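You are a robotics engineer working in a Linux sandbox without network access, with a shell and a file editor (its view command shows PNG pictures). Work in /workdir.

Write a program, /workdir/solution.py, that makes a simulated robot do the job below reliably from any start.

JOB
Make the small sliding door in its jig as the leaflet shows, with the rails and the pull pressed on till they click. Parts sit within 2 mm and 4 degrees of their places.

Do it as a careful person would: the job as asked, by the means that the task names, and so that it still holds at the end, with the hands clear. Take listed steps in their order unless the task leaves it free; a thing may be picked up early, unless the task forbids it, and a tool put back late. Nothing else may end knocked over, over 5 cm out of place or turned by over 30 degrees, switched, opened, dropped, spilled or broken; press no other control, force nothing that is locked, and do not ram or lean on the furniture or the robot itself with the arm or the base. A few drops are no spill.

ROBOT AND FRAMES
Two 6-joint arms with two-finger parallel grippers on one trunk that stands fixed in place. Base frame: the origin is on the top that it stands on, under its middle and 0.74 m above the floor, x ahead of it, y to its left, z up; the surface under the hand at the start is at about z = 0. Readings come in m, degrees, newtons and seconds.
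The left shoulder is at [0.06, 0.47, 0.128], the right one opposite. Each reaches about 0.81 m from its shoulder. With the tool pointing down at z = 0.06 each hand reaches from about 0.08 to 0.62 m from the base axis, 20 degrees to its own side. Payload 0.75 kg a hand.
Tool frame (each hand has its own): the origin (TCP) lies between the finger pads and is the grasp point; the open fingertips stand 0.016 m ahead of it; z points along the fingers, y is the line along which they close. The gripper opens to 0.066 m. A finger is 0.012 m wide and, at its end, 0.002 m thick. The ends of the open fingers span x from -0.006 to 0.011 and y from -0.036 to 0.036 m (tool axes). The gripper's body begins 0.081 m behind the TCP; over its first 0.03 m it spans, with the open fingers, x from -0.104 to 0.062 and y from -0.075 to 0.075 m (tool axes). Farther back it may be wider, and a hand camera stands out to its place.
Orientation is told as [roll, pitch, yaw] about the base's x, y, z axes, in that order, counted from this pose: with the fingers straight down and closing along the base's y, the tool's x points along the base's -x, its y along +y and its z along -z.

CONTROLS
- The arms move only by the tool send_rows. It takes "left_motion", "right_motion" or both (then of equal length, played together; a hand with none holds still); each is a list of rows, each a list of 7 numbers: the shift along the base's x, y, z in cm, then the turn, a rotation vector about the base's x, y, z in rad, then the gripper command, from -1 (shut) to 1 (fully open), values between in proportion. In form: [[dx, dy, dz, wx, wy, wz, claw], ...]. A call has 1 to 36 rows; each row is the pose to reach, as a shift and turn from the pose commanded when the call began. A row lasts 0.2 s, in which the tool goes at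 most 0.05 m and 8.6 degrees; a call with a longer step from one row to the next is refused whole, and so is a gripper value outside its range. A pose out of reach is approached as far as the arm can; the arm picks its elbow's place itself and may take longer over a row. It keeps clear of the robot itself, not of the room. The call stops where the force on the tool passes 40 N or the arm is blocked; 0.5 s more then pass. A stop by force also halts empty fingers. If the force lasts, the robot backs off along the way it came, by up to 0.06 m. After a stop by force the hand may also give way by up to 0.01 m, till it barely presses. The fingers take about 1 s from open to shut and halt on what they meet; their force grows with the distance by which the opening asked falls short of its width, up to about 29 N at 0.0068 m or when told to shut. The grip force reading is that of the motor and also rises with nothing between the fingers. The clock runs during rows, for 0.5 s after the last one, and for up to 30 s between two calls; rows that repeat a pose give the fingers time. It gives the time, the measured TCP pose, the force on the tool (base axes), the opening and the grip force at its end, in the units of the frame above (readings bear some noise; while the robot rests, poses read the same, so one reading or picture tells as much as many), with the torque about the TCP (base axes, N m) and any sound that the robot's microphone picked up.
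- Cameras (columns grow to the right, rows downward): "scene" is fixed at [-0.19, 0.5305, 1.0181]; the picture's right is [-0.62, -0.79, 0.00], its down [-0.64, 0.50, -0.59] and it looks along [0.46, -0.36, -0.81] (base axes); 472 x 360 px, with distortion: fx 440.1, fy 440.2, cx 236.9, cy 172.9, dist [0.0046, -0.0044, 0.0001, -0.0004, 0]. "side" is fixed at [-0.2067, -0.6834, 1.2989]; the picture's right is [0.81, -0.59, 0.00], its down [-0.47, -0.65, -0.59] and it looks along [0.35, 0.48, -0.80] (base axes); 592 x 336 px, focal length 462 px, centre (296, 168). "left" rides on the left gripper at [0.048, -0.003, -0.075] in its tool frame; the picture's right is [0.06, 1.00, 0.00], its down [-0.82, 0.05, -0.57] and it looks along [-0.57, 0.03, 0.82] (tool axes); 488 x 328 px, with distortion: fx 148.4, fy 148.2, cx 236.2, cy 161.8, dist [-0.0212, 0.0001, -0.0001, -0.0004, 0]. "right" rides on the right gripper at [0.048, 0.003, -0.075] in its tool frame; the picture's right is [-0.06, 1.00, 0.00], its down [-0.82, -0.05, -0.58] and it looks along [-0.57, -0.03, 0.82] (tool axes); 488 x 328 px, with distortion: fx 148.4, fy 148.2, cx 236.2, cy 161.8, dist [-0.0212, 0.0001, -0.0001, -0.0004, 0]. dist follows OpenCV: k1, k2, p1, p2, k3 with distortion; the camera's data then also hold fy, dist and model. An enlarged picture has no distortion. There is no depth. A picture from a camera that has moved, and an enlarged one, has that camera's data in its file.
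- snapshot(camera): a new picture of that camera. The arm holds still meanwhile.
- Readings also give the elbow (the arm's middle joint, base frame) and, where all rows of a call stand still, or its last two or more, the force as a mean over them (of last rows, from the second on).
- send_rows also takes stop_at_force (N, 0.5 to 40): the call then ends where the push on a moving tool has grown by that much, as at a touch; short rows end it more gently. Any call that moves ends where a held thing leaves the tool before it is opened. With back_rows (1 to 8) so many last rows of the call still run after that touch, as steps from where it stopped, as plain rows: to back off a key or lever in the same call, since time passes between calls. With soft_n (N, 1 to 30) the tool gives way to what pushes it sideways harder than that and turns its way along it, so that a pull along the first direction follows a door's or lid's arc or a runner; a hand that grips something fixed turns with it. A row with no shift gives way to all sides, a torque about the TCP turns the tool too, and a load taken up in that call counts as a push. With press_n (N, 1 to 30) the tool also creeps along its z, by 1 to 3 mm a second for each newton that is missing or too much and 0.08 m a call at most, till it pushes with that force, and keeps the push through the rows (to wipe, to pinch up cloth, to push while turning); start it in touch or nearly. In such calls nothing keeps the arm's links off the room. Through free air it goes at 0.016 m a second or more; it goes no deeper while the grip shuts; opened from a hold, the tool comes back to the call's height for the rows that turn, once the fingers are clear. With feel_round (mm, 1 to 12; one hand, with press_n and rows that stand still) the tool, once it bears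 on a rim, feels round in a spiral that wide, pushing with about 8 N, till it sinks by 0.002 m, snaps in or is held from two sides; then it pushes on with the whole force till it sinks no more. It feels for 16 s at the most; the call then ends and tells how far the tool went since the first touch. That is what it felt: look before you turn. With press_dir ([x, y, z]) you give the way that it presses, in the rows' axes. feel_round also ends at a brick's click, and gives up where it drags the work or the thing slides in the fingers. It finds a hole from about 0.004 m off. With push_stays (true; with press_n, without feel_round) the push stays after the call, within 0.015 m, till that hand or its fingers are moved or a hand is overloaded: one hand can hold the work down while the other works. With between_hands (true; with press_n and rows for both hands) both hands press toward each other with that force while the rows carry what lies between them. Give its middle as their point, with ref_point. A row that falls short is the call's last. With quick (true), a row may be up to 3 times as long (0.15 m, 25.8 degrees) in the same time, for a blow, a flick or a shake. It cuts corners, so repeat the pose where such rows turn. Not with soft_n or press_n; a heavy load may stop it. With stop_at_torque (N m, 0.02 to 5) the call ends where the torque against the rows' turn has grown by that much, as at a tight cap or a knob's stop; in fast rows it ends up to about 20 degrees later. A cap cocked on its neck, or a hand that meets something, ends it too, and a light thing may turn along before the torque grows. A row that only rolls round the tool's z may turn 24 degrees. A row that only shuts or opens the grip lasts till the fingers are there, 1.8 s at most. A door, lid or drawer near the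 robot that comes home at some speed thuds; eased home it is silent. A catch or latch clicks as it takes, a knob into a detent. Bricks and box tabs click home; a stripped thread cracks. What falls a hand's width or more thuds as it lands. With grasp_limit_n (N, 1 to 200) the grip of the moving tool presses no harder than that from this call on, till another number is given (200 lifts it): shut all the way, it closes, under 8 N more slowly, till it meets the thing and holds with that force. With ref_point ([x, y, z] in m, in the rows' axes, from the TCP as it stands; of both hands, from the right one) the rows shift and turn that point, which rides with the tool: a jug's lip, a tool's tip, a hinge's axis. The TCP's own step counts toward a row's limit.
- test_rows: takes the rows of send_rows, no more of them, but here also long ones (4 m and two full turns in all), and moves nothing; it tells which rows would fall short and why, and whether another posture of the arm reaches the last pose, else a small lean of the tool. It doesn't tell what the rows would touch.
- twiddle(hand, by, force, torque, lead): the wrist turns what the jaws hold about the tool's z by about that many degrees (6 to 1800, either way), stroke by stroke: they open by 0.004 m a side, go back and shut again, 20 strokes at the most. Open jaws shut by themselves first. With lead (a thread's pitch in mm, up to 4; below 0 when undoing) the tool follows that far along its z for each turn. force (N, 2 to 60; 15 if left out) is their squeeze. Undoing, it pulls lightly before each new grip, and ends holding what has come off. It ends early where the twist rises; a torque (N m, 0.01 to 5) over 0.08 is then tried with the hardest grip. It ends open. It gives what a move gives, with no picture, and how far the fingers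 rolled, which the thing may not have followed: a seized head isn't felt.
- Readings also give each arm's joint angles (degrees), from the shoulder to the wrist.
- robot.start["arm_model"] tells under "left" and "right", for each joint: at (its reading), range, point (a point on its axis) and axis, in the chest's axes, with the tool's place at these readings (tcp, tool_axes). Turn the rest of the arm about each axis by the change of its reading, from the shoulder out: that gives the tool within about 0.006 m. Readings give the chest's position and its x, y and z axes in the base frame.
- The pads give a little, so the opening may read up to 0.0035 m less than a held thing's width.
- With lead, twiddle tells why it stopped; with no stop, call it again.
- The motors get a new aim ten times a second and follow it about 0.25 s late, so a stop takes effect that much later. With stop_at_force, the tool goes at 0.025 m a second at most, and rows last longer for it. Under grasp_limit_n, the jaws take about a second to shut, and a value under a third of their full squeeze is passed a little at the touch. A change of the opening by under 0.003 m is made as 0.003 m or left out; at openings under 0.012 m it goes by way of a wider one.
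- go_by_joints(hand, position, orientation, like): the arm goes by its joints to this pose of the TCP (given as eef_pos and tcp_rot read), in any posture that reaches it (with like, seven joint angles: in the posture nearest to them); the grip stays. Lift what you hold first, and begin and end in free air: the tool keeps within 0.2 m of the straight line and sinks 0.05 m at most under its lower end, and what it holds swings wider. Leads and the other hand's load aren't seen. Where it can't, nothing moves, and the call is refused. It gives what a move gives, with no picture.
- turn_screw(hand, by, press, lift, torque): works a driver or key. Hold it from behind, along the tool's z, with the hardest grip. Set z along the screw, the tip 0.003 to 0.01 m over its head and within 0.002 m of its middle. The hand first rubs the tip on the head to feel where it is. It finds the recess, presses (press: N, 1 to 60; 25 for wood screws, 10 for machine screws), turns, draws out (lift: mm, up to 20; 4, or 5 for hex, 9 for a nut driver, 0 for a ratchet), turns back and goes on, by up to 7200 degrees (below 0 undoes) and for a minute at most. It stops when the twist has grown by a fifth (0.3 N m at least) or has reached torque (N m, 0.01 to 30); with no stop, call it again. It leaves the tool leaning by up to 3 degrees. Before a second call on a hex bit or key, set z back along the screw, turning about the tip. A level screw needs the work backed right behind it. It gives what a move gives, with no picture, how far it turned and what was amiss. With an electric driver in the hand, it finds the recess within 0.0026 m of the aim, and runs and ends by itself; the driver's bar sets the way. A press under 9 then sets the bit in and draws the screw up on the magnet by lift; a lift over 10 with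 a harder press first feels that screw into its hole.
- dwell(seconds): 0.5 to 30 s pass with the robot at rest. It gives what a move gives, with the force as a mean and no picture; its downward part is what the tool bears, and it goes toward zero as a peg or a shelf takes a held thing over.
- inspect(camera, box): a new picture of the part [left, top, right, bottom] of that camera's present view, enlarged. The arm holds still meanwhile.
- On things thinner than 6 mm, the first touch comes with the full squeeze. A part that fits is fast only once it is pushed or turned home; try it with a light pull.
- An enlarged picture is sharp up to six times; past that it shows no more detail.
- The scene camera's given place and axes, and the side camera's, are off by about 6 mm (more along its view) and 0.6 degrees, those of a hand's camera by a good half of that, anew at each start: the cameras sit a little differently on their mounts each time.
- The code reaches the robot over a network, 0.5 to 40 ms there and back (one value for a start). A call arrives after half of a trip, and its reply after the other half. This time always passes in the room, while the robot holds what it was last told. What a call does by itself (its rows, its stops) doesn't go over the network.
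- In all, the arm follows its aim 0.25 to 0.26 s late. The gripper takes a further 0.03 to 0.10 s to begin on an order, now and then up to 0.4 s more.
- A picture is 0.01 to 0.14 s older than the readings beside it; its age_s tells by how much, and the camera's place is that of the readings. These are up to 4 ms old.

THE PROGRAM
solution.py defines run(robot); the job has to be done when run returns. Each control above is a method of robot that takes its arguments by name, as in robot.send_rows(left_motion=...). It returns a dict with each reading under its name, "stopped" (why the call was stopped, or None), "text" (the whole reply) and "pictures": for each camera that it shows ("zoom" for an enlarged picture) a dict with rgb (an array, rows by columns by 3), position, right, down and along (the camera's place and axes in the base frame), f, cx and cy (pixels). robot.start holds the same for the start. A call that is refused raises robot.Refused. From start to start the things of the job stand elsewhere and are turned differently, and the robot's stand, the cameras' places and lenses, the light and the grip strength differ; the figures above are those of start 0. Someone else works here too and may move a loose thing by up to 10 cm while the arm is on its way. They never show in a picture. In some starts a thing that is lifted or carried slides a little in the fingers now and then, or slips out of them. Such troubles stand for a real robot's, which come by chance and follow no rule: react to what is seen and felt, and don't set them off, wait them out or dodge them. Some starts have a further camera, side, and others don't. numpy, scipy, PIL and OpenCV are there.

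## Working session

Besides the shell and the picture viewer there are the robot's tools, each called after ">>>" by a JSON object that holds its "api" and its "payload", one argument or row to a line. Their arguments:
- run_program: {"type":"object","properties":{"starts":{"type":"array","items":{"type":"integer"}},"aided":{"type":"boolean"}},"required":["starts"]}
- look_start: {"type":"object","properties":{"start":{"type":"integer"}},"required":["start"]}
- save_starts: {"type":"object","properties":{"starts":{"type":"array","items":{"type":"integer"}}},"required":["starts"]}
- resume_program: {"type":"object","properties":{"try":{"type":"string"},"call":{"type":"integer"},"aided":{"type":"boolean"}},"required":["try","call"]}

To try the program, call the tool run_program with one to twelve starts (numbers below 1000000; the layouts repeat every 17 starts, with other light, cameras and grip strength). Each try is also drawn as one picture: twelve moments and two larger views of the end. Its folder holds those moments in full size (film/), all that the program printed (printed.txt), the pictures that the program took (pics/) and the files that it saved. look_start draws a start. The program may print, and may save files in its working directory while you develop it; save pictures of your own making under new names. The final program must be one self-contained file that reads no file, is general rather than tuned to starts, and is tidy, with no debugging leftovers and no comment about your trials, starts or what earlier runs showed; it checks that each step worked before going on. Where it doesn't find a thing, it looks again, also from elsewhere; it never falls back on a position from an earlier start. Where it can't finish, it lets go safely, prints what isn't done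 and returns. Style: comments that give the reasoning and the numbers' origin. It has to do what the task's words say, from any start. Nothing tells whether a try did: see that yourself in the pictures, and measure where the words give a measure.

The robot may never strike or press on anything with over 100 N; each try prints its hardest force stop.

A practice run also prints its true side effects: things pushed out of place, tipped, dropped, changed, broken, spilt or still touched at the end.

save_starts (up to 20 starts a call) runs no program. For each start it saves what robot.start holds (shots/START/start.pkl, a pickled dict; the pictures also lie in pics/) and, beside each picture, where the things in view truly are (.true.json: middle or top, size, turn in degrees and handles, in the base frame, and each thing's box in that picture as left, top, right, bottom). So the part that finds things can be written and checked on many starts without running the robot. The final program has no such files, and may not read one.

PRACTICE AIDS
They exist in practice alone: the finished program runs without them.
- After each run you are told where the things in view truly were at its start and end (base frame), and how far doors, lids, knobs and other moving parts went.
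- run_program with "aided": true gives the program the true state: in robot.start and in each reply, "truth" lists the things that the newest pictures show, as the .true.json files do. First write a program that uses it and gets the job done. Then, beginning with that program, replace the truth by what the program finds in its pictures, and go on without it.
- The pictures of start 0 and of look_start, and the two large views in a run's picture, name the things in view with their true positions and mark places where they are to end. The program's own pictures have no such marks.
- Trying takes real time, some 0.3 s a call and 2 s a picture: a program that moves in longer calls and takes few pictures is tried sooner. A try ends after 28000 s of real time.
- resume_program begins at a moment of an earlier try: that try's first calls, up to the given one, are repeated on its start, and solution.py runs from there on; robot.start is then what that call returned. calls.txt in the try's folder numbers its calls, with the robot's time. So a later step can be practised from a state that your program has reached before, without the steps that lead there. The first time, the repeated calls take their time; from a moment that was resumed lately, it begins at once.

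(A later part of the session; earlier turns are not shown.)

View /tmp/m0.png

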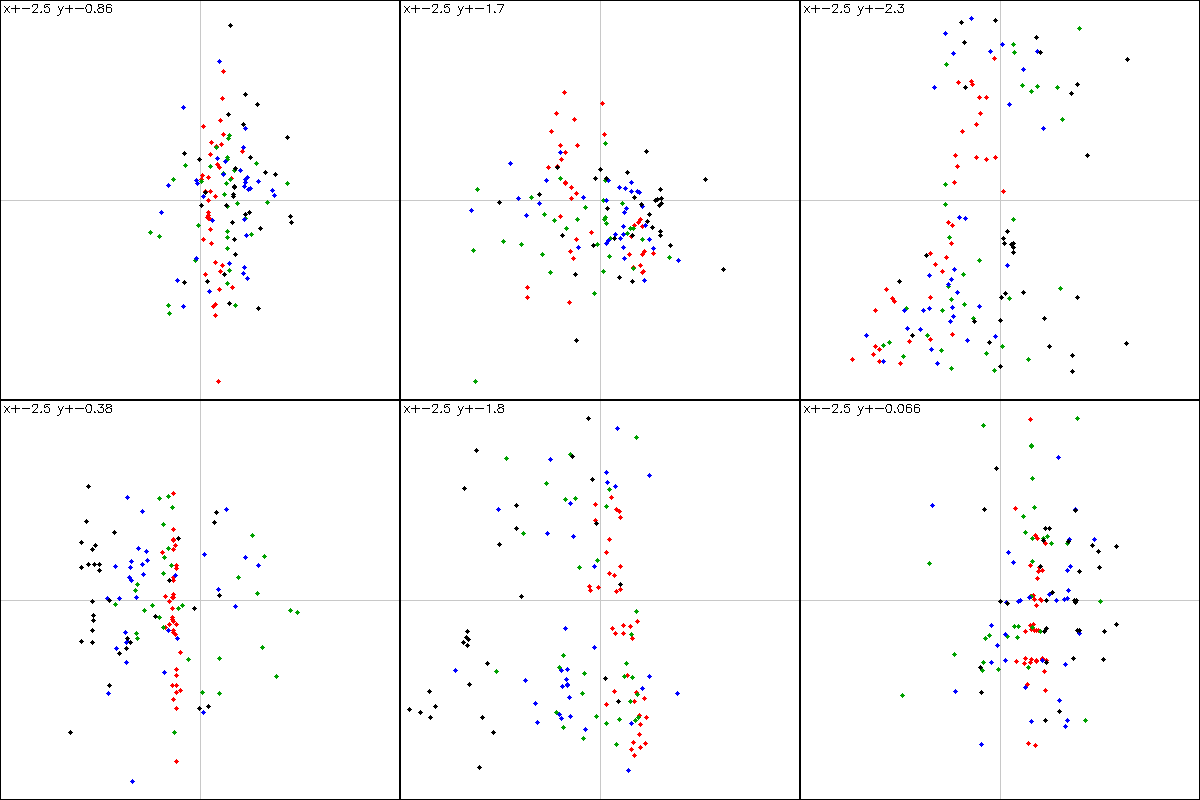

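```bash
cd /workdir; ls; ls dev runs; cat dev/base.py; cat dev/rec.py; cat dev/logs.py
```

```text
dev
mont.py
pics
runs
shots
solution.py
start0
summ.py
dev:
arm0.py
arm1.py
base.py
door0.py
door1.py
fine.py
fing.py
fing2.py
fing3.py
geo0.py
logs.py
p1_vision.py
rec.py
stiff.py
v1.py
v2.py
zchk.py

runs:
002_start7
003_start7
004_start7
005_start11
005_start2
005_start3
005_start7
006_start17
006_start18
006_start21
006_start22
006_start23
006_start25
006_start26
006_start27
006_start29
006_start30
006_start31
006_start33
007_start7
import numpy as np, pickle, time
from scipy.spatial.transform import Rotation as Rot
R0=np.diag([-1.,1,-1])
np.set_printoptions(precision=4,suppress=True,linewidth=200)
def rpy(r,p,y): return Rot.from_euler('xyz',[r,p,y],degrees=True).as_matrix()@R0
class Rig:
    def __init__(s,robot):
        s.r=robot; s.last=dict(robot.start); s.claw={h:(1. if robot.start[h+'_width']>0.06 else -1.) for h in('left','right')}
    def pose(s,h): return np.array(s.last[h+'_eef_pos']),rpy(*s.last[h+'_tcp_rot'])
    def rows(s,h,rows,**k):
        r=s.r.send_rows(**{h+'_motion':[[float(x) for x in q] for q in rows]},**k); s.last.update(r); return r
    def shift(s,h,d,w=(0,0,0),step=0.03,hold=0,**k):
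        d=np.array(d,float);w=np.array(w,float)
        n=int(max(1,np.ceil(np.linalg.norm(d)/step),np.ceil(np.linalg.norm(w)/0.13)))
        rows=[[*(d*100*(i+1)/n),*(w*(i+1)/n),s.claw[h]] for i in range(n)]
        rows+=[rows[-1]]*hold
        return s.rows(h,rows,**k)
    def goto(s,h,p,R,n=1,**k):
        for i in range(n):
            p0,Ra=s.pose(h)
            r=s.shift(h,np.array(p)-p0,Rot.from_matrix(R@Ra.T).as_rotvec(),**k)
            p0,Ra=s.pose(h)
            if 0: print(h,'goto',np.array(p),'err',(p0-p)*1000,np.degrees(Rot.from_matrix(Ra@R.T).as_rotvec()).round(2),'F',r[h+'_wrist_force'],r['stopped'],'t',r['time'])
        return r
    def grip(s,h,c,**k):
        s.claw[h]=c
        return s.rows(h,[[0,0,0,0,0,0,c]]*2,**k)
def proj(p,X):
    d=np.atleast_2d(X)-p['position']; z=d@p['along']
    return np.stack([p['cx']+p['f']*(d@p['right'])/z,p['cy']+p['f']*(d@p['down'])/z],1)
def zoom(robot,cam,p,X,w):
    H,W=p['rgb'].shape[:2]; h=w*H/W
    u,v=proj(p,X)[0]; u=np.clip(u,w/2,W-w/2); v=np.clip(v,h/2,H-h/2)
    return robot.inspect(camera=cam,box=[int(u-w/2),int(v-h/2),int(u+w/2),int(v+h/2)])['pictures']['zoom']

import pickle as _pk, zlib as _zl, time as _tm
class _Rec:
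    """Development only: records every call so that a try can be replayed offline."""
    def __init__(s,robot):
        s._r=robot; s.start=robot.start; s.Refused=robot.Refused; s._f=open('log.pkl','wb'); s._put('start',{},robot.start)
    def _put(s,name,kw,r):
        import cv2
        if isinstance(r,dict):
            r=dict(r); r['pictures']={c:{**p,'rgb':cv2.imencode('.png',p['rgb'],[cv2.IMWRITE_PNG_COMPRESSION,1])[1].tobytes()} for c,p in (r.get('pictures') or {}).items()}
        _pk.dump((name,kw,r),s._f); s._f.flush()
    def note(s,name,**kw): s._put('note:'+name,kw,None)
    def __getattr__(s,name):
        f=getattr(s._r,name)
        def call(**kw):
            try: r=f(**kw)
            except s.Refused as e:
                s._put(name,kw,str(e)); raise
            s._put(name,kw,r); return r
        return call
_run=run
def run(robot):
    _run(_Rec(robot))
import pickle,cv2,numpy as np,glob
def load(d):
    if not d.startswith('/') and not d.startswith('runs'): d=glob.glob(f'/workdir/runs/{d}*')[0]
    f=open(glob.glob(d+'/**/log.pkl',recursive=True)[0],'rb'); out=[]
    while True:
        try: n,k,r=pickle.load(f)
        except Exception: break
        if isinstance(r,dict):
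            for p in r['pictures'].values(): p['rgb']=cv2.imdecode(np.frombuffer(p['rgb'],np.uint8),1)
        out.append((n,k,r))
    return out
def show(ims,cols=3,scale=1,out='/tmp/m0.png'):
    if scale!=1: ims=[cv2.resize(i,None,fx=scale,fy=scale,interpolation=cv2.INTER_CUBIC if scale>1 else cv2.INTER_AREA) for i in ims]
    H=max(i.shape[0] for i in ims);W=max(i.shape[1] for i in ims)
    cols=min(cols,len(ims))
    m=np.zeros((H*((len(ims)+cols-1)//cols),W*cols,3),np.uint8)
    for j,i in enumerate(ims):
        if i.ndim==2: i=np.dstack([i]*3)
        m[j//cols*H:j//cols*H+i.shape[0],j%cols*W:j%cols*W+i.shape[1]]=i
    cv2.imwrite(out,m[...,::-1])
def draw(f,img=None,scale=2):
    from p1_vision import carry
    if img is None: img=cv2.resize(f.picture.rgb.astype(np.uint8),None,fx=scale,fy=scale,interpolation=cv2.INTER_CUBIC)
    if not hasattr(f,'probes'): return img
    uv=f.picture.project(carry(f.T,f.probes.points))
    for q,h in zip(uv,f.hit): cv2.circle(img,tuple((((q+.5)*scale-.5)*16).astype(int).tolist()),20,(0,255,0) if h else (255,0,255),-1,cv2.LINE_AA,4)
    return img
def rays(p,uv):
    K=np.array([[p.f[0],0,p.centre[0]],[0,p.f[1],p.centre[1]],[0,0,1]])
    q=cv2.undistortPointsIter(np.array(uv,float).reshape(-1,1,2),K,p.dist,None,None,(3,30,1e-9)).reshape(-1,2)
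    return np.c_[q,np.ones(len(q))]
def lm(res,x,n=10,h=1e-6,verbose=False):
    lam=1e-4;r=res(x)
    for it in range(n):
        J=np.array([(res(x+h*e)-r)/h for e in np.eye(len(x))]).T;H=J.T@J;g=J.T@r
        for k in range(12):
            d=-np.linalg.solve(H+lam*np.diag(np.diag(H)+1e-9),g);r2=res(x+d)
            if r2@r2<r@r: lam/=10;break
            lam*=10
        else: break
        done=r@r-r2@r2<1e-4*(r@r);x,r=x+d,r2
        if verbose: print(it,r@r/2,lam)
        if done: break
    class S: pass
    s=S();s.x=x;s.fun=r;s.cost=r@r/2;s.H=H;return s
```

```bash
cd /workdir; cat dev/p1_vision.py; cat dev/door0.py; cat dev/arm0.py
```

```text
import cv2
import numpy as np
from scipy.spatial.transform import Rotation

MM = 1e-3
DEG = np.pi / 180
GAMMA = 2.2


# ---------------------------------------------------------------- poses (4 x 4 matrices)

def pose(place=(0, 0, 0), turn=(0, 0, 0)):
    """The pose with this place and this rotation vector."""
    T = np.eye(4)
    T[:3, :3] = cv2.Rodrigues(np.array(turn, float))[0]
    T[:3, 3] = place
    return T


def flat(x, y, z=0.0, yaw=0.0):
    return pose((x, y, z), (0, 0, yaw))


def inv(T):
    out = np.eye(4)
    out[:3, :3] = T[:3, :3].T
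    out[:3, 3] = -out[:3, :3] @ T[:3, 3]
    return out


def from_vec(d):
    return pose(d[:3], d[3:])


def to_vec(T):
    return np.r_[T[:3, 3], Rotation.from_matrix(T[:3, :3]).as_rotvec()]


def carry(T, points):
    return np.asarray(points, float) @ T[:3, :3].T + T[:3, 3]


def yaw_of(T):
    return np.arctan2(T[1, 0], T[0, 0])


def wrap(angle, period=2 * np.pi):
    return (angle + period / 2) % period - period / 2


def adjoint(T):
    """Re-expresses a small motion given in frame T in the frame that T is given in."""
    R, (x, y, z) = T[:3, :3], T[:3, 3]
    out = np.kron(np.eye(2), R)
    out[:3, 3:] = np.array([[0, -z, y], [z, 0, -x], [-y, x, 0]]) @ R
    return out


def spread(mm, degrees):
    """Covariance of a pose; each argument is one deviation or three."""
    return np.diag(np.r_[np.ones(3) * mm * MM, np.ones(3) * degrees * DEG] ** 2)


# ---------------------------------------------------------------- pictures and edges

class Picture:
    def __init__(self, data):
        self.rgb = np.asarray(data["rgb"], np.float32)
        self.size = np.array(self.rgb.shape[1::-1])
        self.f = np.array([data["f"], data.get("fy", data["f"])])
        self.centre = np.array([data["cx"], data["cy"]]) - 0.5  # counted from the first pixel's middle
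        self.dist = np.array(data.get("dist", np.zeros(5)), float)
        self.given = np.eye(4)
        self.given[:3, :3] = Rotation.from_matrix(np.c_[data["right"], data["down"], data["along"]]).as_matrix()
        self.given[:3, 3] = data["position"]
        self.blind = np.zeros(self.rgb.shape[:2], np.uint8)

    def project(self, points):
        """Pixels of points given in the camera's frame."""
        xy = points[..., :2] / np.maximum(points[..., 2:], 1e-3)
        k1, k2, p1, p2, _ = self.dist
        x, y = np.clip(xy[..., 0], -3, 3), np.clip(xy[..., 1], -3, 3)
        r2 = np.minimum(x * x + y * y, 9.0)  # the lens formula folds back far outside the picture
        skew = np.stack([2 * p1 * x * y + p2 * (r2 + 2 * x * x), p1 * (r2 + 2 * y * y) + 2 * p2 * x * y], -1)
        return (xy * (1 + k1 * r2 + k2 * r2 * r2)[..., None] + skew) * self.f + self.centre

    def shows(self, points, margin=3):
        uv = self.project(points)
        inside = (points[..., 2] > 0.01) & np.all((uv >= margin) & (uv <= self.size - 1 - margin), -1)
        col, row = np.moveaxis(np.clip(np.rint(uv), 0, self.size - 1).astype(int), -1, 0)
        return inside & (self.blind[row, col] == 0)

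    def colours(self, uv):
        uv = np.asarray(uv, np.float32)
        rows = uv.reshape(len(uv), -1, 2)
        got = cv2.remap(self.rgb, rows, None, cv2.INTER_CUBIC, borderMode=cv2.BORDER_REPLICATE)
        return got.reshape(*uv.shape[:-1], 3)


class Edge:
    """A line on a body across which the colour mix `mix` rises toward `side`."""

    def __init__(self, name, points, side, mix, contrast):
        self.name, self.points, self.mix, self.contrast = name, np.asarray(points, float), mix, contrast
        self.side = np.broadcast_to(np.asarray(side, float), self.points.shape)

    def moved(self, T):
        return Edge(self.name, carry(T, self.points), self.side @ T[:3, :3].T, self.mix, self.contrast)


def line(a, b):
    return np.linspace(a, b, max(8, int(np.linalg.norm(np.subtract(b, a)) / (0.5 * MM))))


def hidden(points, eye, boxes):
    """Which points one of the boxes (pose, half sizes) hides from the eye."""
    out = np.zeros(len(points), bool)
    for T, half in boxes:
        start = carry(inv(T), points)
        way = carry(inv(T), eye) - start + 1e-12
        a, b = (-np.array(half) - start) / way, (np.array(half) - start) / way
        enter, leave = np.minimum(a, b).max(1), np.maximum(a, b).min(1)
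        out |= (enter < leave) & (leave > 0) & (enter < 1)
    return out


class Probes:
    """Short search lines across a body's edges, about every 7 pixels, for the body at pose T in the camera."""

    def __init__(self, picture, T, edges, boxes=()):
        self.picture, self.T = picture, T
        eye, rows = inv(T)[:3, 3], []
        for number, edge in enumerate(edges):
            seen = carry(T, edge.points)
            uv = picture.project(seen)
            run = np.r_[0, np.cumsum(np.linalg.norm(np.diff(uv, axis=0), axis=1))]
            ok = picture.shows(seen) & (run > 3) & (run < run[-1] - 3)
            if ok.any() and len(boxes):
                ok[ok] = ~hidden(edge.points[ok], eye, boxes)
            index = np.flatnonzero(ok)
            if len(index):
                index = index[np.unique((run[index] - run[index[0]]) // 7, return_index=True)[1]]
                rows += [(number, edge.points[i], edge.side[i], uv[i + 1] - uv[i - 1]) for i in index]
        self.count = len(rows)
        if not rows:
            return
        self.edge, self.points, side, along = (np.array(column) for column in zip(*rows))
        self.names = np.array([edges[i].name for i in self.edge])
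        self.mix = np.array([edges[i].mix for i in self.edge])
        self.contrast = np.array([edges[i].contrast for i in self.edge])
        self.uv = picture.project(carry(T, self.points))
        self.along = along / np.linalg.norm(along, axis=1, keepdims=True)
        self.normal = self.along @ np.array([[0.0, 1], [-1, 0]])
        toward = picture.project(carry(T, self.points + 1e-4 * side)) - self.uv
        self.normal *= np.where(np.sum(toward * self.normal, 1) < 0, -1, 1)[:, None]
        self.slope = np.stack([self.offsets(T @ from_vec(1e-5 * d)) * 1e5 for d in np.eye(6)], 1)

    def offsets(self, T):
        return np.sum((self.picture.project(carry(T, self.points)) - self.uv) * self.normal, 1)

    def steps(self, reach, most=3):
        """Offsets (pixels; nan for none) of the strongest fitting colour steps within reach of each probe."""
        reach = np.broadcast_to(reach, self.count)
        across = np.arange(-np.ceil(reach.max()) - 2, np.ceil(reach.max()) + 2.1, 0.5)
        uv = self.uv[:, None] + across[:, None] * self.normal[:, None]
        rgb = np.mean([self.picture.colours(uv + s * self.along[:, None]) for s in (-2, -1, 0, 1, 2)], 0)
        value, light = np.einsum("pak,pk->pa", rgb, self.mix), rgb.max(2)
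        strength = ((value[:, 4:] - value[:, :-4]) / (np.maximum(light[:, 4:], light[:, :-4]) + 25))[:, 1:-1]
        # The lens blurs light, not pixel values, so a step is placed on the values with the gamma taken out.
        linear = np.einsum("pak,pk->pa", np.maximum(rgb, 0) ** GAMMA, self.mix)
        rise = linear[:, 4:] - linear[:, :-4]
        left, mid, right = rise[:, :-2], rise[:, 1:-1], rise[:, 2:]
        place = across[3:-3] + 0.25 * (right - left) / np.maximum(2 * mid - left - right, 1e-6)
        col, row = np.moveaxis(np.clip(np.rint(uv[:, 3:-3]), 0, self.picture.size - 1).astype(int), -1, 0)
        peak = (mid >= left) & (mid > right) & (strength > self.contrast[:, None])
        strength = np.where(peak & (np.abs(place) <= reach[:, None]) & (self.picture.blind[row, col] == 0), strength, 0)
        best = np.argsort(-strength, 1)[:, :most]
        strength, place = np.take_along_axis(strength, best, 1), np.take_along_axis(place, best, 1)
        return np.where(strength > 0, place, np.nan), strength


def consensus(probes, mean, cov, noise):
    """The small motion that lays most probes on colour steps: a beam search, one Kalman update per probe."""
    deviation = np.sqrt(np.einsum("pi,ij,pj->p", probes.slope, cov, probes.slope))
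    places, strengths = probes.steps(np.clip(3 * deviation + np.abs(probes.slope @ mean) + 2, 3, 45), 4)
    order = np.random.default_rng(0).permutation(probes.count)
    rank = np.array([np.sum(probes.edge[order[:k]] == probes.edge[i]) for k, i in enumerate(order)])
    means, covs, scores = mean[None], cov[None], np.zeros(1)
    for i in order[np.argsort(rank, kind="stable")][:70]:  # the edges take turns, so short ones count too
        found = ~np.isnan(places[i])
        if not found.any():
            continue
        gain = covs @ probes.slope[i]
        variance = gain @ probes.slope[i] + noise ** 2
        miss = places[i, found] - (means @ probes.slope[i])[:, None]
        odds = 3.5 + 0.7 * np.log(strengths[i, found] / probes.contrast[i]).clip(0, 1.5)
        odds = odds - 0.5 * (miss ** 2 / variance[:, None] + np.log(variance)[:, None])
        table = scores[:, None] + np.c_[np.zeros(len(scores)), odds]
        parent, choice = np.unravel_index(np.argsort(-table, axis=None)[:150], table.shape)
        share = ((choice > 0) / variance[parent])[:, None] * gain[parent]
        means = means[parent] + share * miss[parent, choice - 1][:, None]
        covs = covs[parent] - share[:, :, None] * gain[parent][:, None]
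        scores = table[parent, choice]
    return means[0]


class Fit:
    """A body's pose T in the camera's frame, from its edges and an expected pose with covariance cov.

    model(eye) gives the edges and the hiding boxes for an eye point, all in the body's frame. The picture's own
    evidence is kept as weighted equations `slope @ motion = miss` about T.
    """

    def __init__(self, picture, model, expected, cov):
        self.T, self.cov, self.picture = expected, cov, picture
        self.hits, self.share, self.found = 0, 0.0, {}
        for noise in (1.5, 1.0, 0.7, None, None):
            probes = Probes(picture, self.T, *model(inv(self.T)[:3, 3]))
            if probes.count < 6:
                return
            mean = to_vec(inv(self.T) @ expected)
            motion = consensus(probes, mean, cov, noise) if noise else self.polish(probes, mean, cov)
            self.T = self.T @ from_vec(motion)

    def polish(self, probes, mean, cov):
        places = probes.steps(2.0, 1)[0][:, 0]
        seen, places = ~np.isnan(places), np.nan_to_num(places)
        # Blur and shade shift a whole edge at once, so an edge counts as 4 readings at most,
        # each good to 0.25 pixel and 0.1 mm.
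        scale = probes.picture.f[0] / carry(self.T, probes.points)[:, 2]
        trust = np.minimum(1, 4 / np.maximum(np.bincount(probes.edge, seen), 1))[probes.edge]
        trust = trust / (0.25 ** 2 + (0.1 * MM * scale) ** 2)
        prior, motion = np.linalg.inv(cov), np.zeros(6)
        for width in (1.0, 0.7, 0.5, 0.5):
            weight = seen * trust / (1 + ((places - probes.slope @ motion) / width) ** 4)
            self.cov = np.linalg.inv(prior + (probes.slope.T * weight) @ probes.slope)
            motion = self.cov @ (prior @ mean + probes.slope.T @ (weight * places))
        miss = places - probes.slope @ motion
        self.slope, self.miss = probes.slope * np.sqrt(weight)[:, None], miss * np.sqrt(weight)
        hit = seen & (np.abs(miss) < 1.0)
        self.hits, self.share = int(hit.sum()), float(hit.mean())
        self.found = {name: (int(hit[probes.names == name].sum()), int(np.sum(probes.names == name)))
                      for name in set(probes.names)}
        self.probes, self.places, self.hit = probes, places, hit
        return motion
from fing import *
U=np.r_[[1000]*3,[57.2958]*3]
MN={'left':from_vec(np.array([47.917,-2.94,-74.661,-490.156,-461.57,1459.711])*MM),'right':from_vec(np.array([48.082,2.858,-74.163,-469.081,-497.723,1574.456])*MM)}
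FG=np.array([[7.67,0,16.2],[-2.17,-0.1,16],[7.68,1.93,16.18],[17.03,22.03,-30.23],[-26.73,6.76,-51.71]])*MM
DARK=(1,0,-0.4)
def fingers(w):
    E=[]
    for s in(-1,1):
        for k,(a,b,side) in enumerate([(2,3,(0,1,1)),(0,1,(0,-1,0)),(1,4,(0,-1,0))]):
            E.append(Edge(f'{k}',line(FG[a],FG[a]+(FG[b]-FG[a])*(0.8 if b>2 else 1))*[1,s,1]+[0,s*w/2,0],np.array(side)*[1,s,1],DARK,0.2))
    return E
def mount(p,h,w):
    A=adjoint(MN[h]);f=Fit(p,lambda eye:(fingers(w),[]),inv(MN[h]),A@spread([2.5,2.5,5],0.35)@A.T);return inv(f.T)
def blind(p,M,w):
    for s in(-1,1):
        q=np.array([FG[3],FG[2],FG[0],FG[1],FG[4],[-.03,.007,-.085],[.02,.06,-.075],[.017,.15,-.03]])*[1,s,1]+[0,s*w/2,0]
        uv=p.project(carry(inv(M),q)).round().astype(np.int32)
        cv2.fillPoly(p.blind,[uv],1);cv2.polylines(p.blind,[uv],True,1,int(3+p.f[0]*.025))
geo=dict(jl=.166,jw=.0878,jz=.013,cz=.018,hx=.0951,hr=.0124,fz=.014,cl=.15,cw=.0718,gap=.002)
def door(eye,g=geo):
    E=[]
    for name,l,w,z0,z1 in(('jig',g['jl'],g['jw'],0,g['jz']),('core',g['cl'],g['cw'],g['jz'],g['cz'])):
        for ax in(0,1):
            for s in(-1,1):
                n=np.eye(3)[ax]*s;t=np.eye(3)[1-ax]*(l,w)[1-ax];c=n*(l,w)[ax]
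                vis=(eye-c)@n>0;top=line(c-t,c+t)[::1] if 0 else np.linspace(c-t,c+t,500);nm=f'{name}{ax}{s}'
                if name=='jig':
                    if vis: E+=[Edge(nm+'t',top+[0,0,z1],-n,(1,0,0),.08),Edge(nm+'b',top+[0,0,z0],n,(-.3,0,1),.1)]
                    else: E+=[Edge(nm+'s',top+[0,0,z1],-n,(1,0,-1),.1)]
                else:
                    if vis: E+=[Edge(nm+'t',top+[0,0,z1],-n,(0,1,0),.1),Edge(nm+'b',top+[0,0,z0]+n*g['gap'],n,(1,0,0),.25)]
                    else: E+=[Edge(nm+'s',top+[0,0,z1],-n,(0,1,0),.06)]
    a=np.linspace(0,2*np.pi,200);r=np.c_[np.cos(a),np.sin(a),0*a]
    E.append(Edge('hole',r*g['hr']+[g['hx'],0,g['fz']],r,(0,1,0),.08))
    return E,[]
CORE={7:(.281,.07),2:(.281,-.03),3:(.281,-.03),11:(.281,-.03)}
if __name__=='__main__':
    import time
    out={};ims=[]
    for st,c in CORE.items():
        L=load(f'005_start{st}');P=[]
        for n,k,r in L:
            if n=='send_rows': last=r
            if n in('snapshot','inspect'): P.append((last,k['camera'],Picture(list(r['pictures'].values())[0])))
        M={'right':mount(P[20][2],'right',.0659),'left':mount(P[54][2],'left',.0659)}
        D=flat(*c,0,np.pi/2);t0=time.time();res=[]
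        for i,(r,h,p) in enumerate(P):
            blind(p,M[h],r[h+'_width'])
            C=p.given@inv(MN[h])@M[h];T=inv(C)@D;A=adjoint(inv(T))
            if p.f[0]>150: f=Fit(p,door,inv(C)@Cp@fp.T,A@spread(1,.5)@A.T)
            else: f=fp=Fit(p,door,T,A@spread(6,3)@A.T);Cp=C
            res.append((r,h,f,M[h]))
            if st==7 and i in(0,2,3,4,5,8,14,28,32): ims.append(draw(f,scale=1))
        print(st,time.time()-t0,' '.join(f'{f.share:.2f}' for _,_,f,_ in res));out[st]=res
    pickle.dump(out,open('/tmp/doorfits.pkl','wb'));show(ims)
from door0 import *
out=pickle.load(open('/tmp/doorfits.pkl','rb'))
np.set_printoptions(precision=2)
def chain(m,q):
    T=np.eye(4);T[2,3]=.128;ax=[];pt=[]
    for i in (0,1,3,4,5,6):
        a=np.array(m['axis'][i]);a/=np.linalg.norm(a);p=np.array(m['point'][i])
        ax.append(T[:3,:3]@a);pt.append(carry(T,p))
        T=T@pose(p,a*(q[i]-m['at'][i])*DEG)@pose(-p)
    return np.array(ax),np.array(pt),carry(T,m['tcp'])
data={}
for st in out:
    am=pickle.load(open(f'../shots/{st}/start.pkl','rb'))['arm_model'];D=flat(*CORE[st],0,np.pi/2)
    for r,h,f,M in out[st]:
        if f.picture.f[0]>150 or f.hits<40: continue
        true=D@inv(f.T)@inv(M);read=f.picture.given@inv(MN[h]);q=r[h+'_joint angles']
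        ax,pt,tcp=chain(am[h],q)
        J=np.c_[np.cross(ax,read[:3,3]-pt),ax].T
        e=np.r_[true[:3,3]-read[:3,3],to_vec(true@inv(read))[3:]]
        A=np.kron(np.eye(2),true[:3,:3])@adjoint(M@f.T)
        data.setdefault((st,h),[]).append((np.array(q)[[0,1,3,4,5,6]],J,e,A@f.cov@A.T,read,ax,pt,tcp-np.array(r[h+'_eef_pos'])))
pickle.dump(data,open('/tmp/arm.pkl','wb'))
if __name__=='__main__':
  for key in((7,'right'),(2,'left')):
    print(key)
    for q,J,e,C,read,ax,pt,dd in data[key][:20]:
        print(q.round().astype(int),'e',(e*U).round(1),'sd',(np.sqrt(np.diag(C))*U).round(1)[[2,3,4]],'dq',np.linalg.solve(J,e)/DEG)
```

```bash
cd /workdir; cat solution.py | head -150; ls start0/pics shots/0 shots/0/pics; cat shots/0/pics/*scene*.true.json | head -120
```

```text
import numpy as np, pickle, time
from scipy.spatial.transform import Rotation as Rot
R0=np.diag([-1.,1,-1])
np.set_printoptions(precision=4,suppress=True,linewidth=200)
def rpy(r,p,y): return Rot.from_euler('xyz',[r,p,y],degrees=True).as_matrix()@R0
class Rig:
    def __init__(s,robot):
        s.r=robot; s.last=dict(robot.start); s.claw={h:(1. if robot.start[h+'_width']>0.06 else -1.) for h in('left','right')}
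    def pose(s,h): return np.array(s.last[h+'_eef_pos']),rpy(*s.last[h+'_tcp_rot'])
    def rows(s,h,rows,**k):
        r=s.r.send_rows(**{h+'_motion':[[float(x) for x in q] for q in rows]},**k); s.last.update(r); return r
    def shift(s,h,d,w=(0,0,0),step=0.03,hold=0,**k):
        d=np.array(d,float);w=np.array(w,float)
        n=int(max(1,np.ceil(np.linalg.norm(d)/step),np.ceil(np.linalg.norm(w)/0.13)))
        rows=[[*(d*100*(i+1)/n),*(w*(i+1)/n),s.claw[h]] for i in range(n)]
        rows+=[rows[-1]]*hold
        return s.rows(h,rows,**k)
    def goto(s,h,p,R,n=1,**k):
        for i in range(n):
            p0,Ra=s.pose(h)
            r=s.shift(h,np.array(p)-p0,Rot.from_matrix(R@Ra.T).as_rotvec(),**k)
            p0,Ra=s.pose(h)
            if 0: print(h,'goto',np.array(p),'err',(p0-p)*1000,np.degrees(Rot.from_matrix(Ra@R.T).as_rotvec()).round(2),'F',r[h+'_wrist_force'],r['stopped'],'t',r['time'])
        return r
    def grip(s,h,c,**k):
        s.claw[h]=c
        return s.rows(h,[[0,0,0,0,0,0,c]]*2,**k)
def proj(p,X):
    d=np.atleast_2d(X)-p['position']; z=d@p['along']
    return np.stack([p['cx']+p['f']*(d@p['right'])/z,p['cy']+p['f']*(d@p['down'])/z],1)
def zoom(robot,cam,p,X,w):
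    H,W=p['rgb'].shape[:2]; h=w*H/W
    u,v=proj(p,X)[0]; u=np.clip(u,w/2,W-w/2); v=np.clip(v,h/2,H-h/2)
    return robot.inspect(camera=cam,box=[int(u-w/2),int(v-h/2),int(u+w/2),int(v+h/2)])['pictures']['zoom']
def run(robot):
    g=Rig(robot);h='right'
    def snap(tag):
        robot.note('tag',tag=tag); robot.snapshot(camera=h)
    g.goto(h,[0.28,-0.1,0.15],rpy(0,0,90))
    robot.note('tag',tag='mount');robot.inspect(camera=h,box=[110,100,370,275])
    g.goto(h,[0.28,0.0,0.06],rpy(0,0,90));snap('arrive')
    for i in range(4): g.shift(h,[0,0,0]);snap('hold1')
    for i in range(3): g.shift(h,[0,0,0],hold=5);snap('hold6')
    for i in range(3): g.last.update(robot.dwell(seconds=2));snap('dwell')
    for d in ([5,0,0],[-5,0,0],[0,5,0],[0,-5,0],[0,0,5],[0,0,-5]):
        g.shift(h,np.array(d)*1e-3,step=0.001);snap(f'slow{d}')
        g.shift(h,[0,0,0],hold=5);snap('hold6')
    for d in ([1,0,0],[-1,0,0],[0,1,0],[0,-1,0],[0,0,1],[0,0,-1],[0,0,0],[0,0,0]):
        d=np.array(d)*0.1
        rows=[[*(d+[0,0,z]),0,0,0,1] for z in (1.0,1.0,0.8,0.6,0.4,0.2,0.1,0)]
        g.rows(h,rows);snap(f'hop{d*10}')
    for d in ([1,0,0],[-1,0,0],[0,1,0],[0,-1,0],[0,0,1],[0,0,-1],[0,0,0],[0,0,0]):
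        d=np.array(d)*0.1
        rows=[[*(d+a*np.array([.3,.25,.3])*s),0,0,0,1] for a,s in zip((1,.85,.7,.55,.4,.25,.12,0),(1,-1)*4)]
        g.rows(h,rows);snap(f'dither{d*10}')
    g.grip(h,0.3)
    r=g.shift(h,[0,0,-0.04],stop_at_force=6,step=0.002);snap('touch')
    g.shift(h,[0,0,0],hold=3);snap('hold')
    for i in range(3): g.shift(h,[0,0,-0.004],step=0.002);snap('down4')
    g.shift(h,[0,0,0],hold=10);snap('hold10')
    g.last.update(robot.dwell(seconds=2));snap('dwell')
    for i in range(4): g.shift(h,[0,0,0.004],step=0.002);snap('up4')
    for n in (3,10,25):
        r=g.shift(h,[0,0,0],hold=10,press_n=n);snap(f'press{n}');print([l for l in r['text'].split('\n') if not l.startswith(('left','right_','chest'))])
        g.shift(h,[0,0,0],hold=1);snap('hold')
    for i in range(3): g.shift(h,[0,0,0.004],step=0.002);snap('up4')

import pickle as _pk, zlib as _zl, time as _tm
class _Rec:
    """Development only: records every call so that a try can be replayed offline."""
    def __init__(s,robot):
        s._r=robot; s.start=robot.start; s.Refused=robot.Refused; s._f=open('log.pkl','wb'); s._put('start',{},robot.start)
    def _put(s,name,kw,r):
        import cv2
        if isinstance(r,dict):
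            r=dict(r); r['pictures']={c:{**p,'rgb':cv2.imencode('.png',p['rgb'],[cv2.IMWRITE_PNG_COMPRESSION,1])[1].tobytes()} for c,p in (r.get('pictures') or {}).items()}
        _pk.dump((name,kw,r),s._f); s._f.flush()
    def note(s,name,**kw): s._put('note:'+name,kw,None)
    def __getattr__(s,name):
        f=getattr(s._r,name)
        def call(**kw):
            try: r=f(**kw)
            except s.Refused as e:
                s._put(name,kw,str(e)); raise
            s._put(name,kw,r); return r
        return call
_run=run
def run(robot):
    _run(_Rec(robot))
shots/0:
pics
start.pkl

shots/0/pics:
000_left.json
000_left.png
000_left.true.json
000_right.json
000_right.png
000_right.true.json
000_scene.json
000_scene.png
000_scene.true.json
000_side.json
000_side.png
000_side.true.json

start0/pics:
000_left.json
000_left.png
000_right.json
000_right.png
000_scene.json
000_scene.png
000_side.json
000_side.png
{"time_s": 0.0, "things": [{"name": "red blossom strip", "centre": [0.253, 0.328, 0.018], "size": [0.269, 0.056, 0.004], "yaw": -88.0, "tilt": 0, "foot_top_z": [0.016, 0.02], "box": [150, 223, 243, 305]}, {"name": "blue wave strip", "centre": [0.198, -0.308, 0.018], "size": [0.269, 0.056, 0.004], "yaw": -79.0, "tilt": 0, "foot_top_z": [0.016, 0.02], "box": [350, 121, 414, 186]}, {"name": "long black rail", "centre": [0.123, 0.178, 0.006], "size": [0.3, 0.02, 0.012], "yaw": 68.0, "tilt": 0, "foot_top_z": [0.0, 0.012], "box": [213, 248, 332, 288]}, {"name": "short black rail", "centre": [0.384, -0.308, 0.006], "size": [0.02, 0.103, 0.012], "yaw": -180.0, "tilt": 0, "foot_top_z": [0.0, 0.012], "box": [322, 107, 350, 128]}, {"name": "long black rail", "centre": [0.433, 0.416, 0.006], "size": [0.3, 0.02, 0.012], "yaw": 82.0, "tilt": 0, "foot_top_z": [0.0, 0.012],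 "box": [68, 204, 181, 263]}, {"name": "short black rail", "centre": [0.377, -0.455, 0.006], "size": [0.02, 0.103, 0.012], "yaw": 107.0, "tilt": 0, "foot_top_z": [0.0, 0.012], "box": [354, 90, 386, 107]}, {"name": "brass pull", "centre": [0.49, -0.205, 0.007], "size": [0.04, 0.04, 0.014], "yaw": -133.0, "tilt": 0, "foot_top_z": [0.0, 0.015], "box": [284, 107, 296, 117]}, {"name": "strip rest", "centre": [0.198, -0.308, 0.008], "size": [0.2, 0.04, 0.016], "yaw": -78.0, "tilt": 0, "foot_top_z": [0.0, 0.016]}]}
```

View /workdir/start0/pics/000_scene.png

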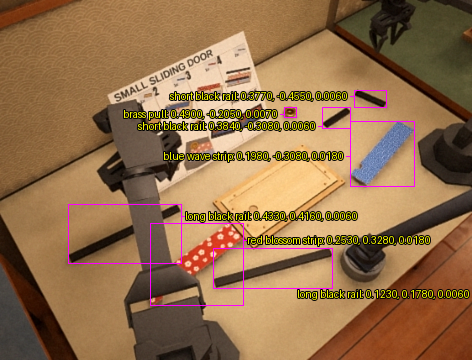

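```bash
cd /workdir; cat mont.py; ls runs/004_start7 runs/004_start7/pics | head -80; cat summ.py | head -40; cat dev/fing.py | head -20
```

```text
import sys
from PIL import Image
def mont(files,out,cols=3,scale=1):
    ims=[Image.open(f) if isinstance(f,str) else f for f in files]
    if scale!=1: ims=[i.resize((int(i.width*scale),int(i.height*scale)),Image.LANCZOS) for i in ims]
    W=max(i.width for i in ims);H=max(i.height for i in ims)
    rows=(len(ims)+cols-1)//cols
    m=Image.new('RGB',(W*cols,H*rows))
    for j,i in enumerate(ims): m.paste(i,((j%cols)*W,(j//cols)*H))
    m.save(out)
if __name__=='__main__':
    mont(sys.argv[4:],sys.argv[1],int(sys.argv[2]),float(sys.argv[3]))
runs/004_start7:
calls.txt
film
film.png
pics
printed.txt
solution.py

runs/004_start7/pics:
000_left.json
000_left.png
000_right.json
000_right.png
000_scene.json
000_scene.png
000_side.json
000_side.png
003_right.json
003_right.png
011_right.json
011_right.png
013_right.json
013_right.png
022_left.json
022_left.png
023_zoom.json
023_zoom.png
024_zoom.json
024_zoom.png
036_left.json
036_left.png
043_left.json
043_left.png
045_left.json
045_left.png
054_right.json
054_right.png
055_zoom.json
055_zoom.png
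067_right.json
067_right.png
074_right.json
074_right.png
076_right.json
076_right.png
085_left.json
085_left.png
086_zoom.json
086_zoom.png
087_zoom.json
087_zoom.png
088_zoom.json
088_zoom.png
089_zoom.json
089_zoom.png
import json,glob,pickle
for s in range(17):
    d=pickle.load(open(f'shots/{s}/start.pkl','rb'))
    seen={}
    for f in glob.glob(f'shots/{s}/pics/*.true.json'):
        for t in json.load(open(f))['things']:
            seen[(t['name'],tuple(t['centre']))]=t
    print('start',s, {c:(p['rgb'].shape[:2],p['f'],list(p['position'].round(2))) for c,p in d['pictures'].items() if c in('scene','side')}.__repr__().replace('np.float64',''), d['pictures']['left']['rgb'].shape,d['pictures']['left']['f'], d['arm_model']['left']['point'][0], d['chest position'])
    for k,t in sorted(seen.items()):
        print('   ',t['name'],t['centre'],t['size'],t['yaw'],{a:b for a,b in t.items() if a not in('name','centre','size','yaw','box','tilt','foot_top_z')} or '')
from logs import *
from p1_vision import *
from scipy.optimize import least_squares
import pickle
np.set_printoptions(precision=3,suppress=True,linewidth=200)
R0=np.diag([-1.,1,-1])
def tool(r,h):
    T=np.eye(4);T[:3,:3]=Rotation.from_euler('xyz',r[h+'_tcp_rot'],degrees=True).as_matrix()@R0;T[:3,3]=r[h+'_eef_pos'];return T
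if __name__=='__main__':
    L=load('005_start7')
    P=[]
    for n,k,r in L:
        if n=='send_rows': last=r
        if n in('snapshot','inspect'): P.append((last,k['camera'],Picture(list(r['pictures'].values())[0])))
    st=L[0][2]
    for h in('left','right'):
        M=inv(tool(st,h))@Picture(st['pictures'][h]).given; print(h,M)
    # hand-picked corners: tip front inner, tip back inner, tip front outer, far end of outer-front edge, point on inner back edge
    obs=[(20,-1,0,106,432-328),(20,-1,1,113,464-328),(20,-1,2,98,433-328),(20,1,0,375,414.5-328),(20,1,1,372,448-328),(20,1,2,383,414-328),
         (24,-1,0,681-488,427-328),(24,-1,1,684-488,460-328),(24,1,0,775-488,420-328),(24,1,1,775-488,454-328),(24,1,2,783-488,420-328),(24,-1,2,673-488,428-328),
```

```bash
cd /workdir; P=runs/004_start7/pics; python mont.py /tmp/m0.png 3 1.25 $P/003_right.png $P/011_right.png $P/013_right.png $P/022_left.png $P/023_zoom.png $P/036_left.png $P/043_left.png $P/045_left.png $P/055_zoom.png $P/074_right.png $P/076_right.png $P/087_zoom.png
```

```text
(no output)
```

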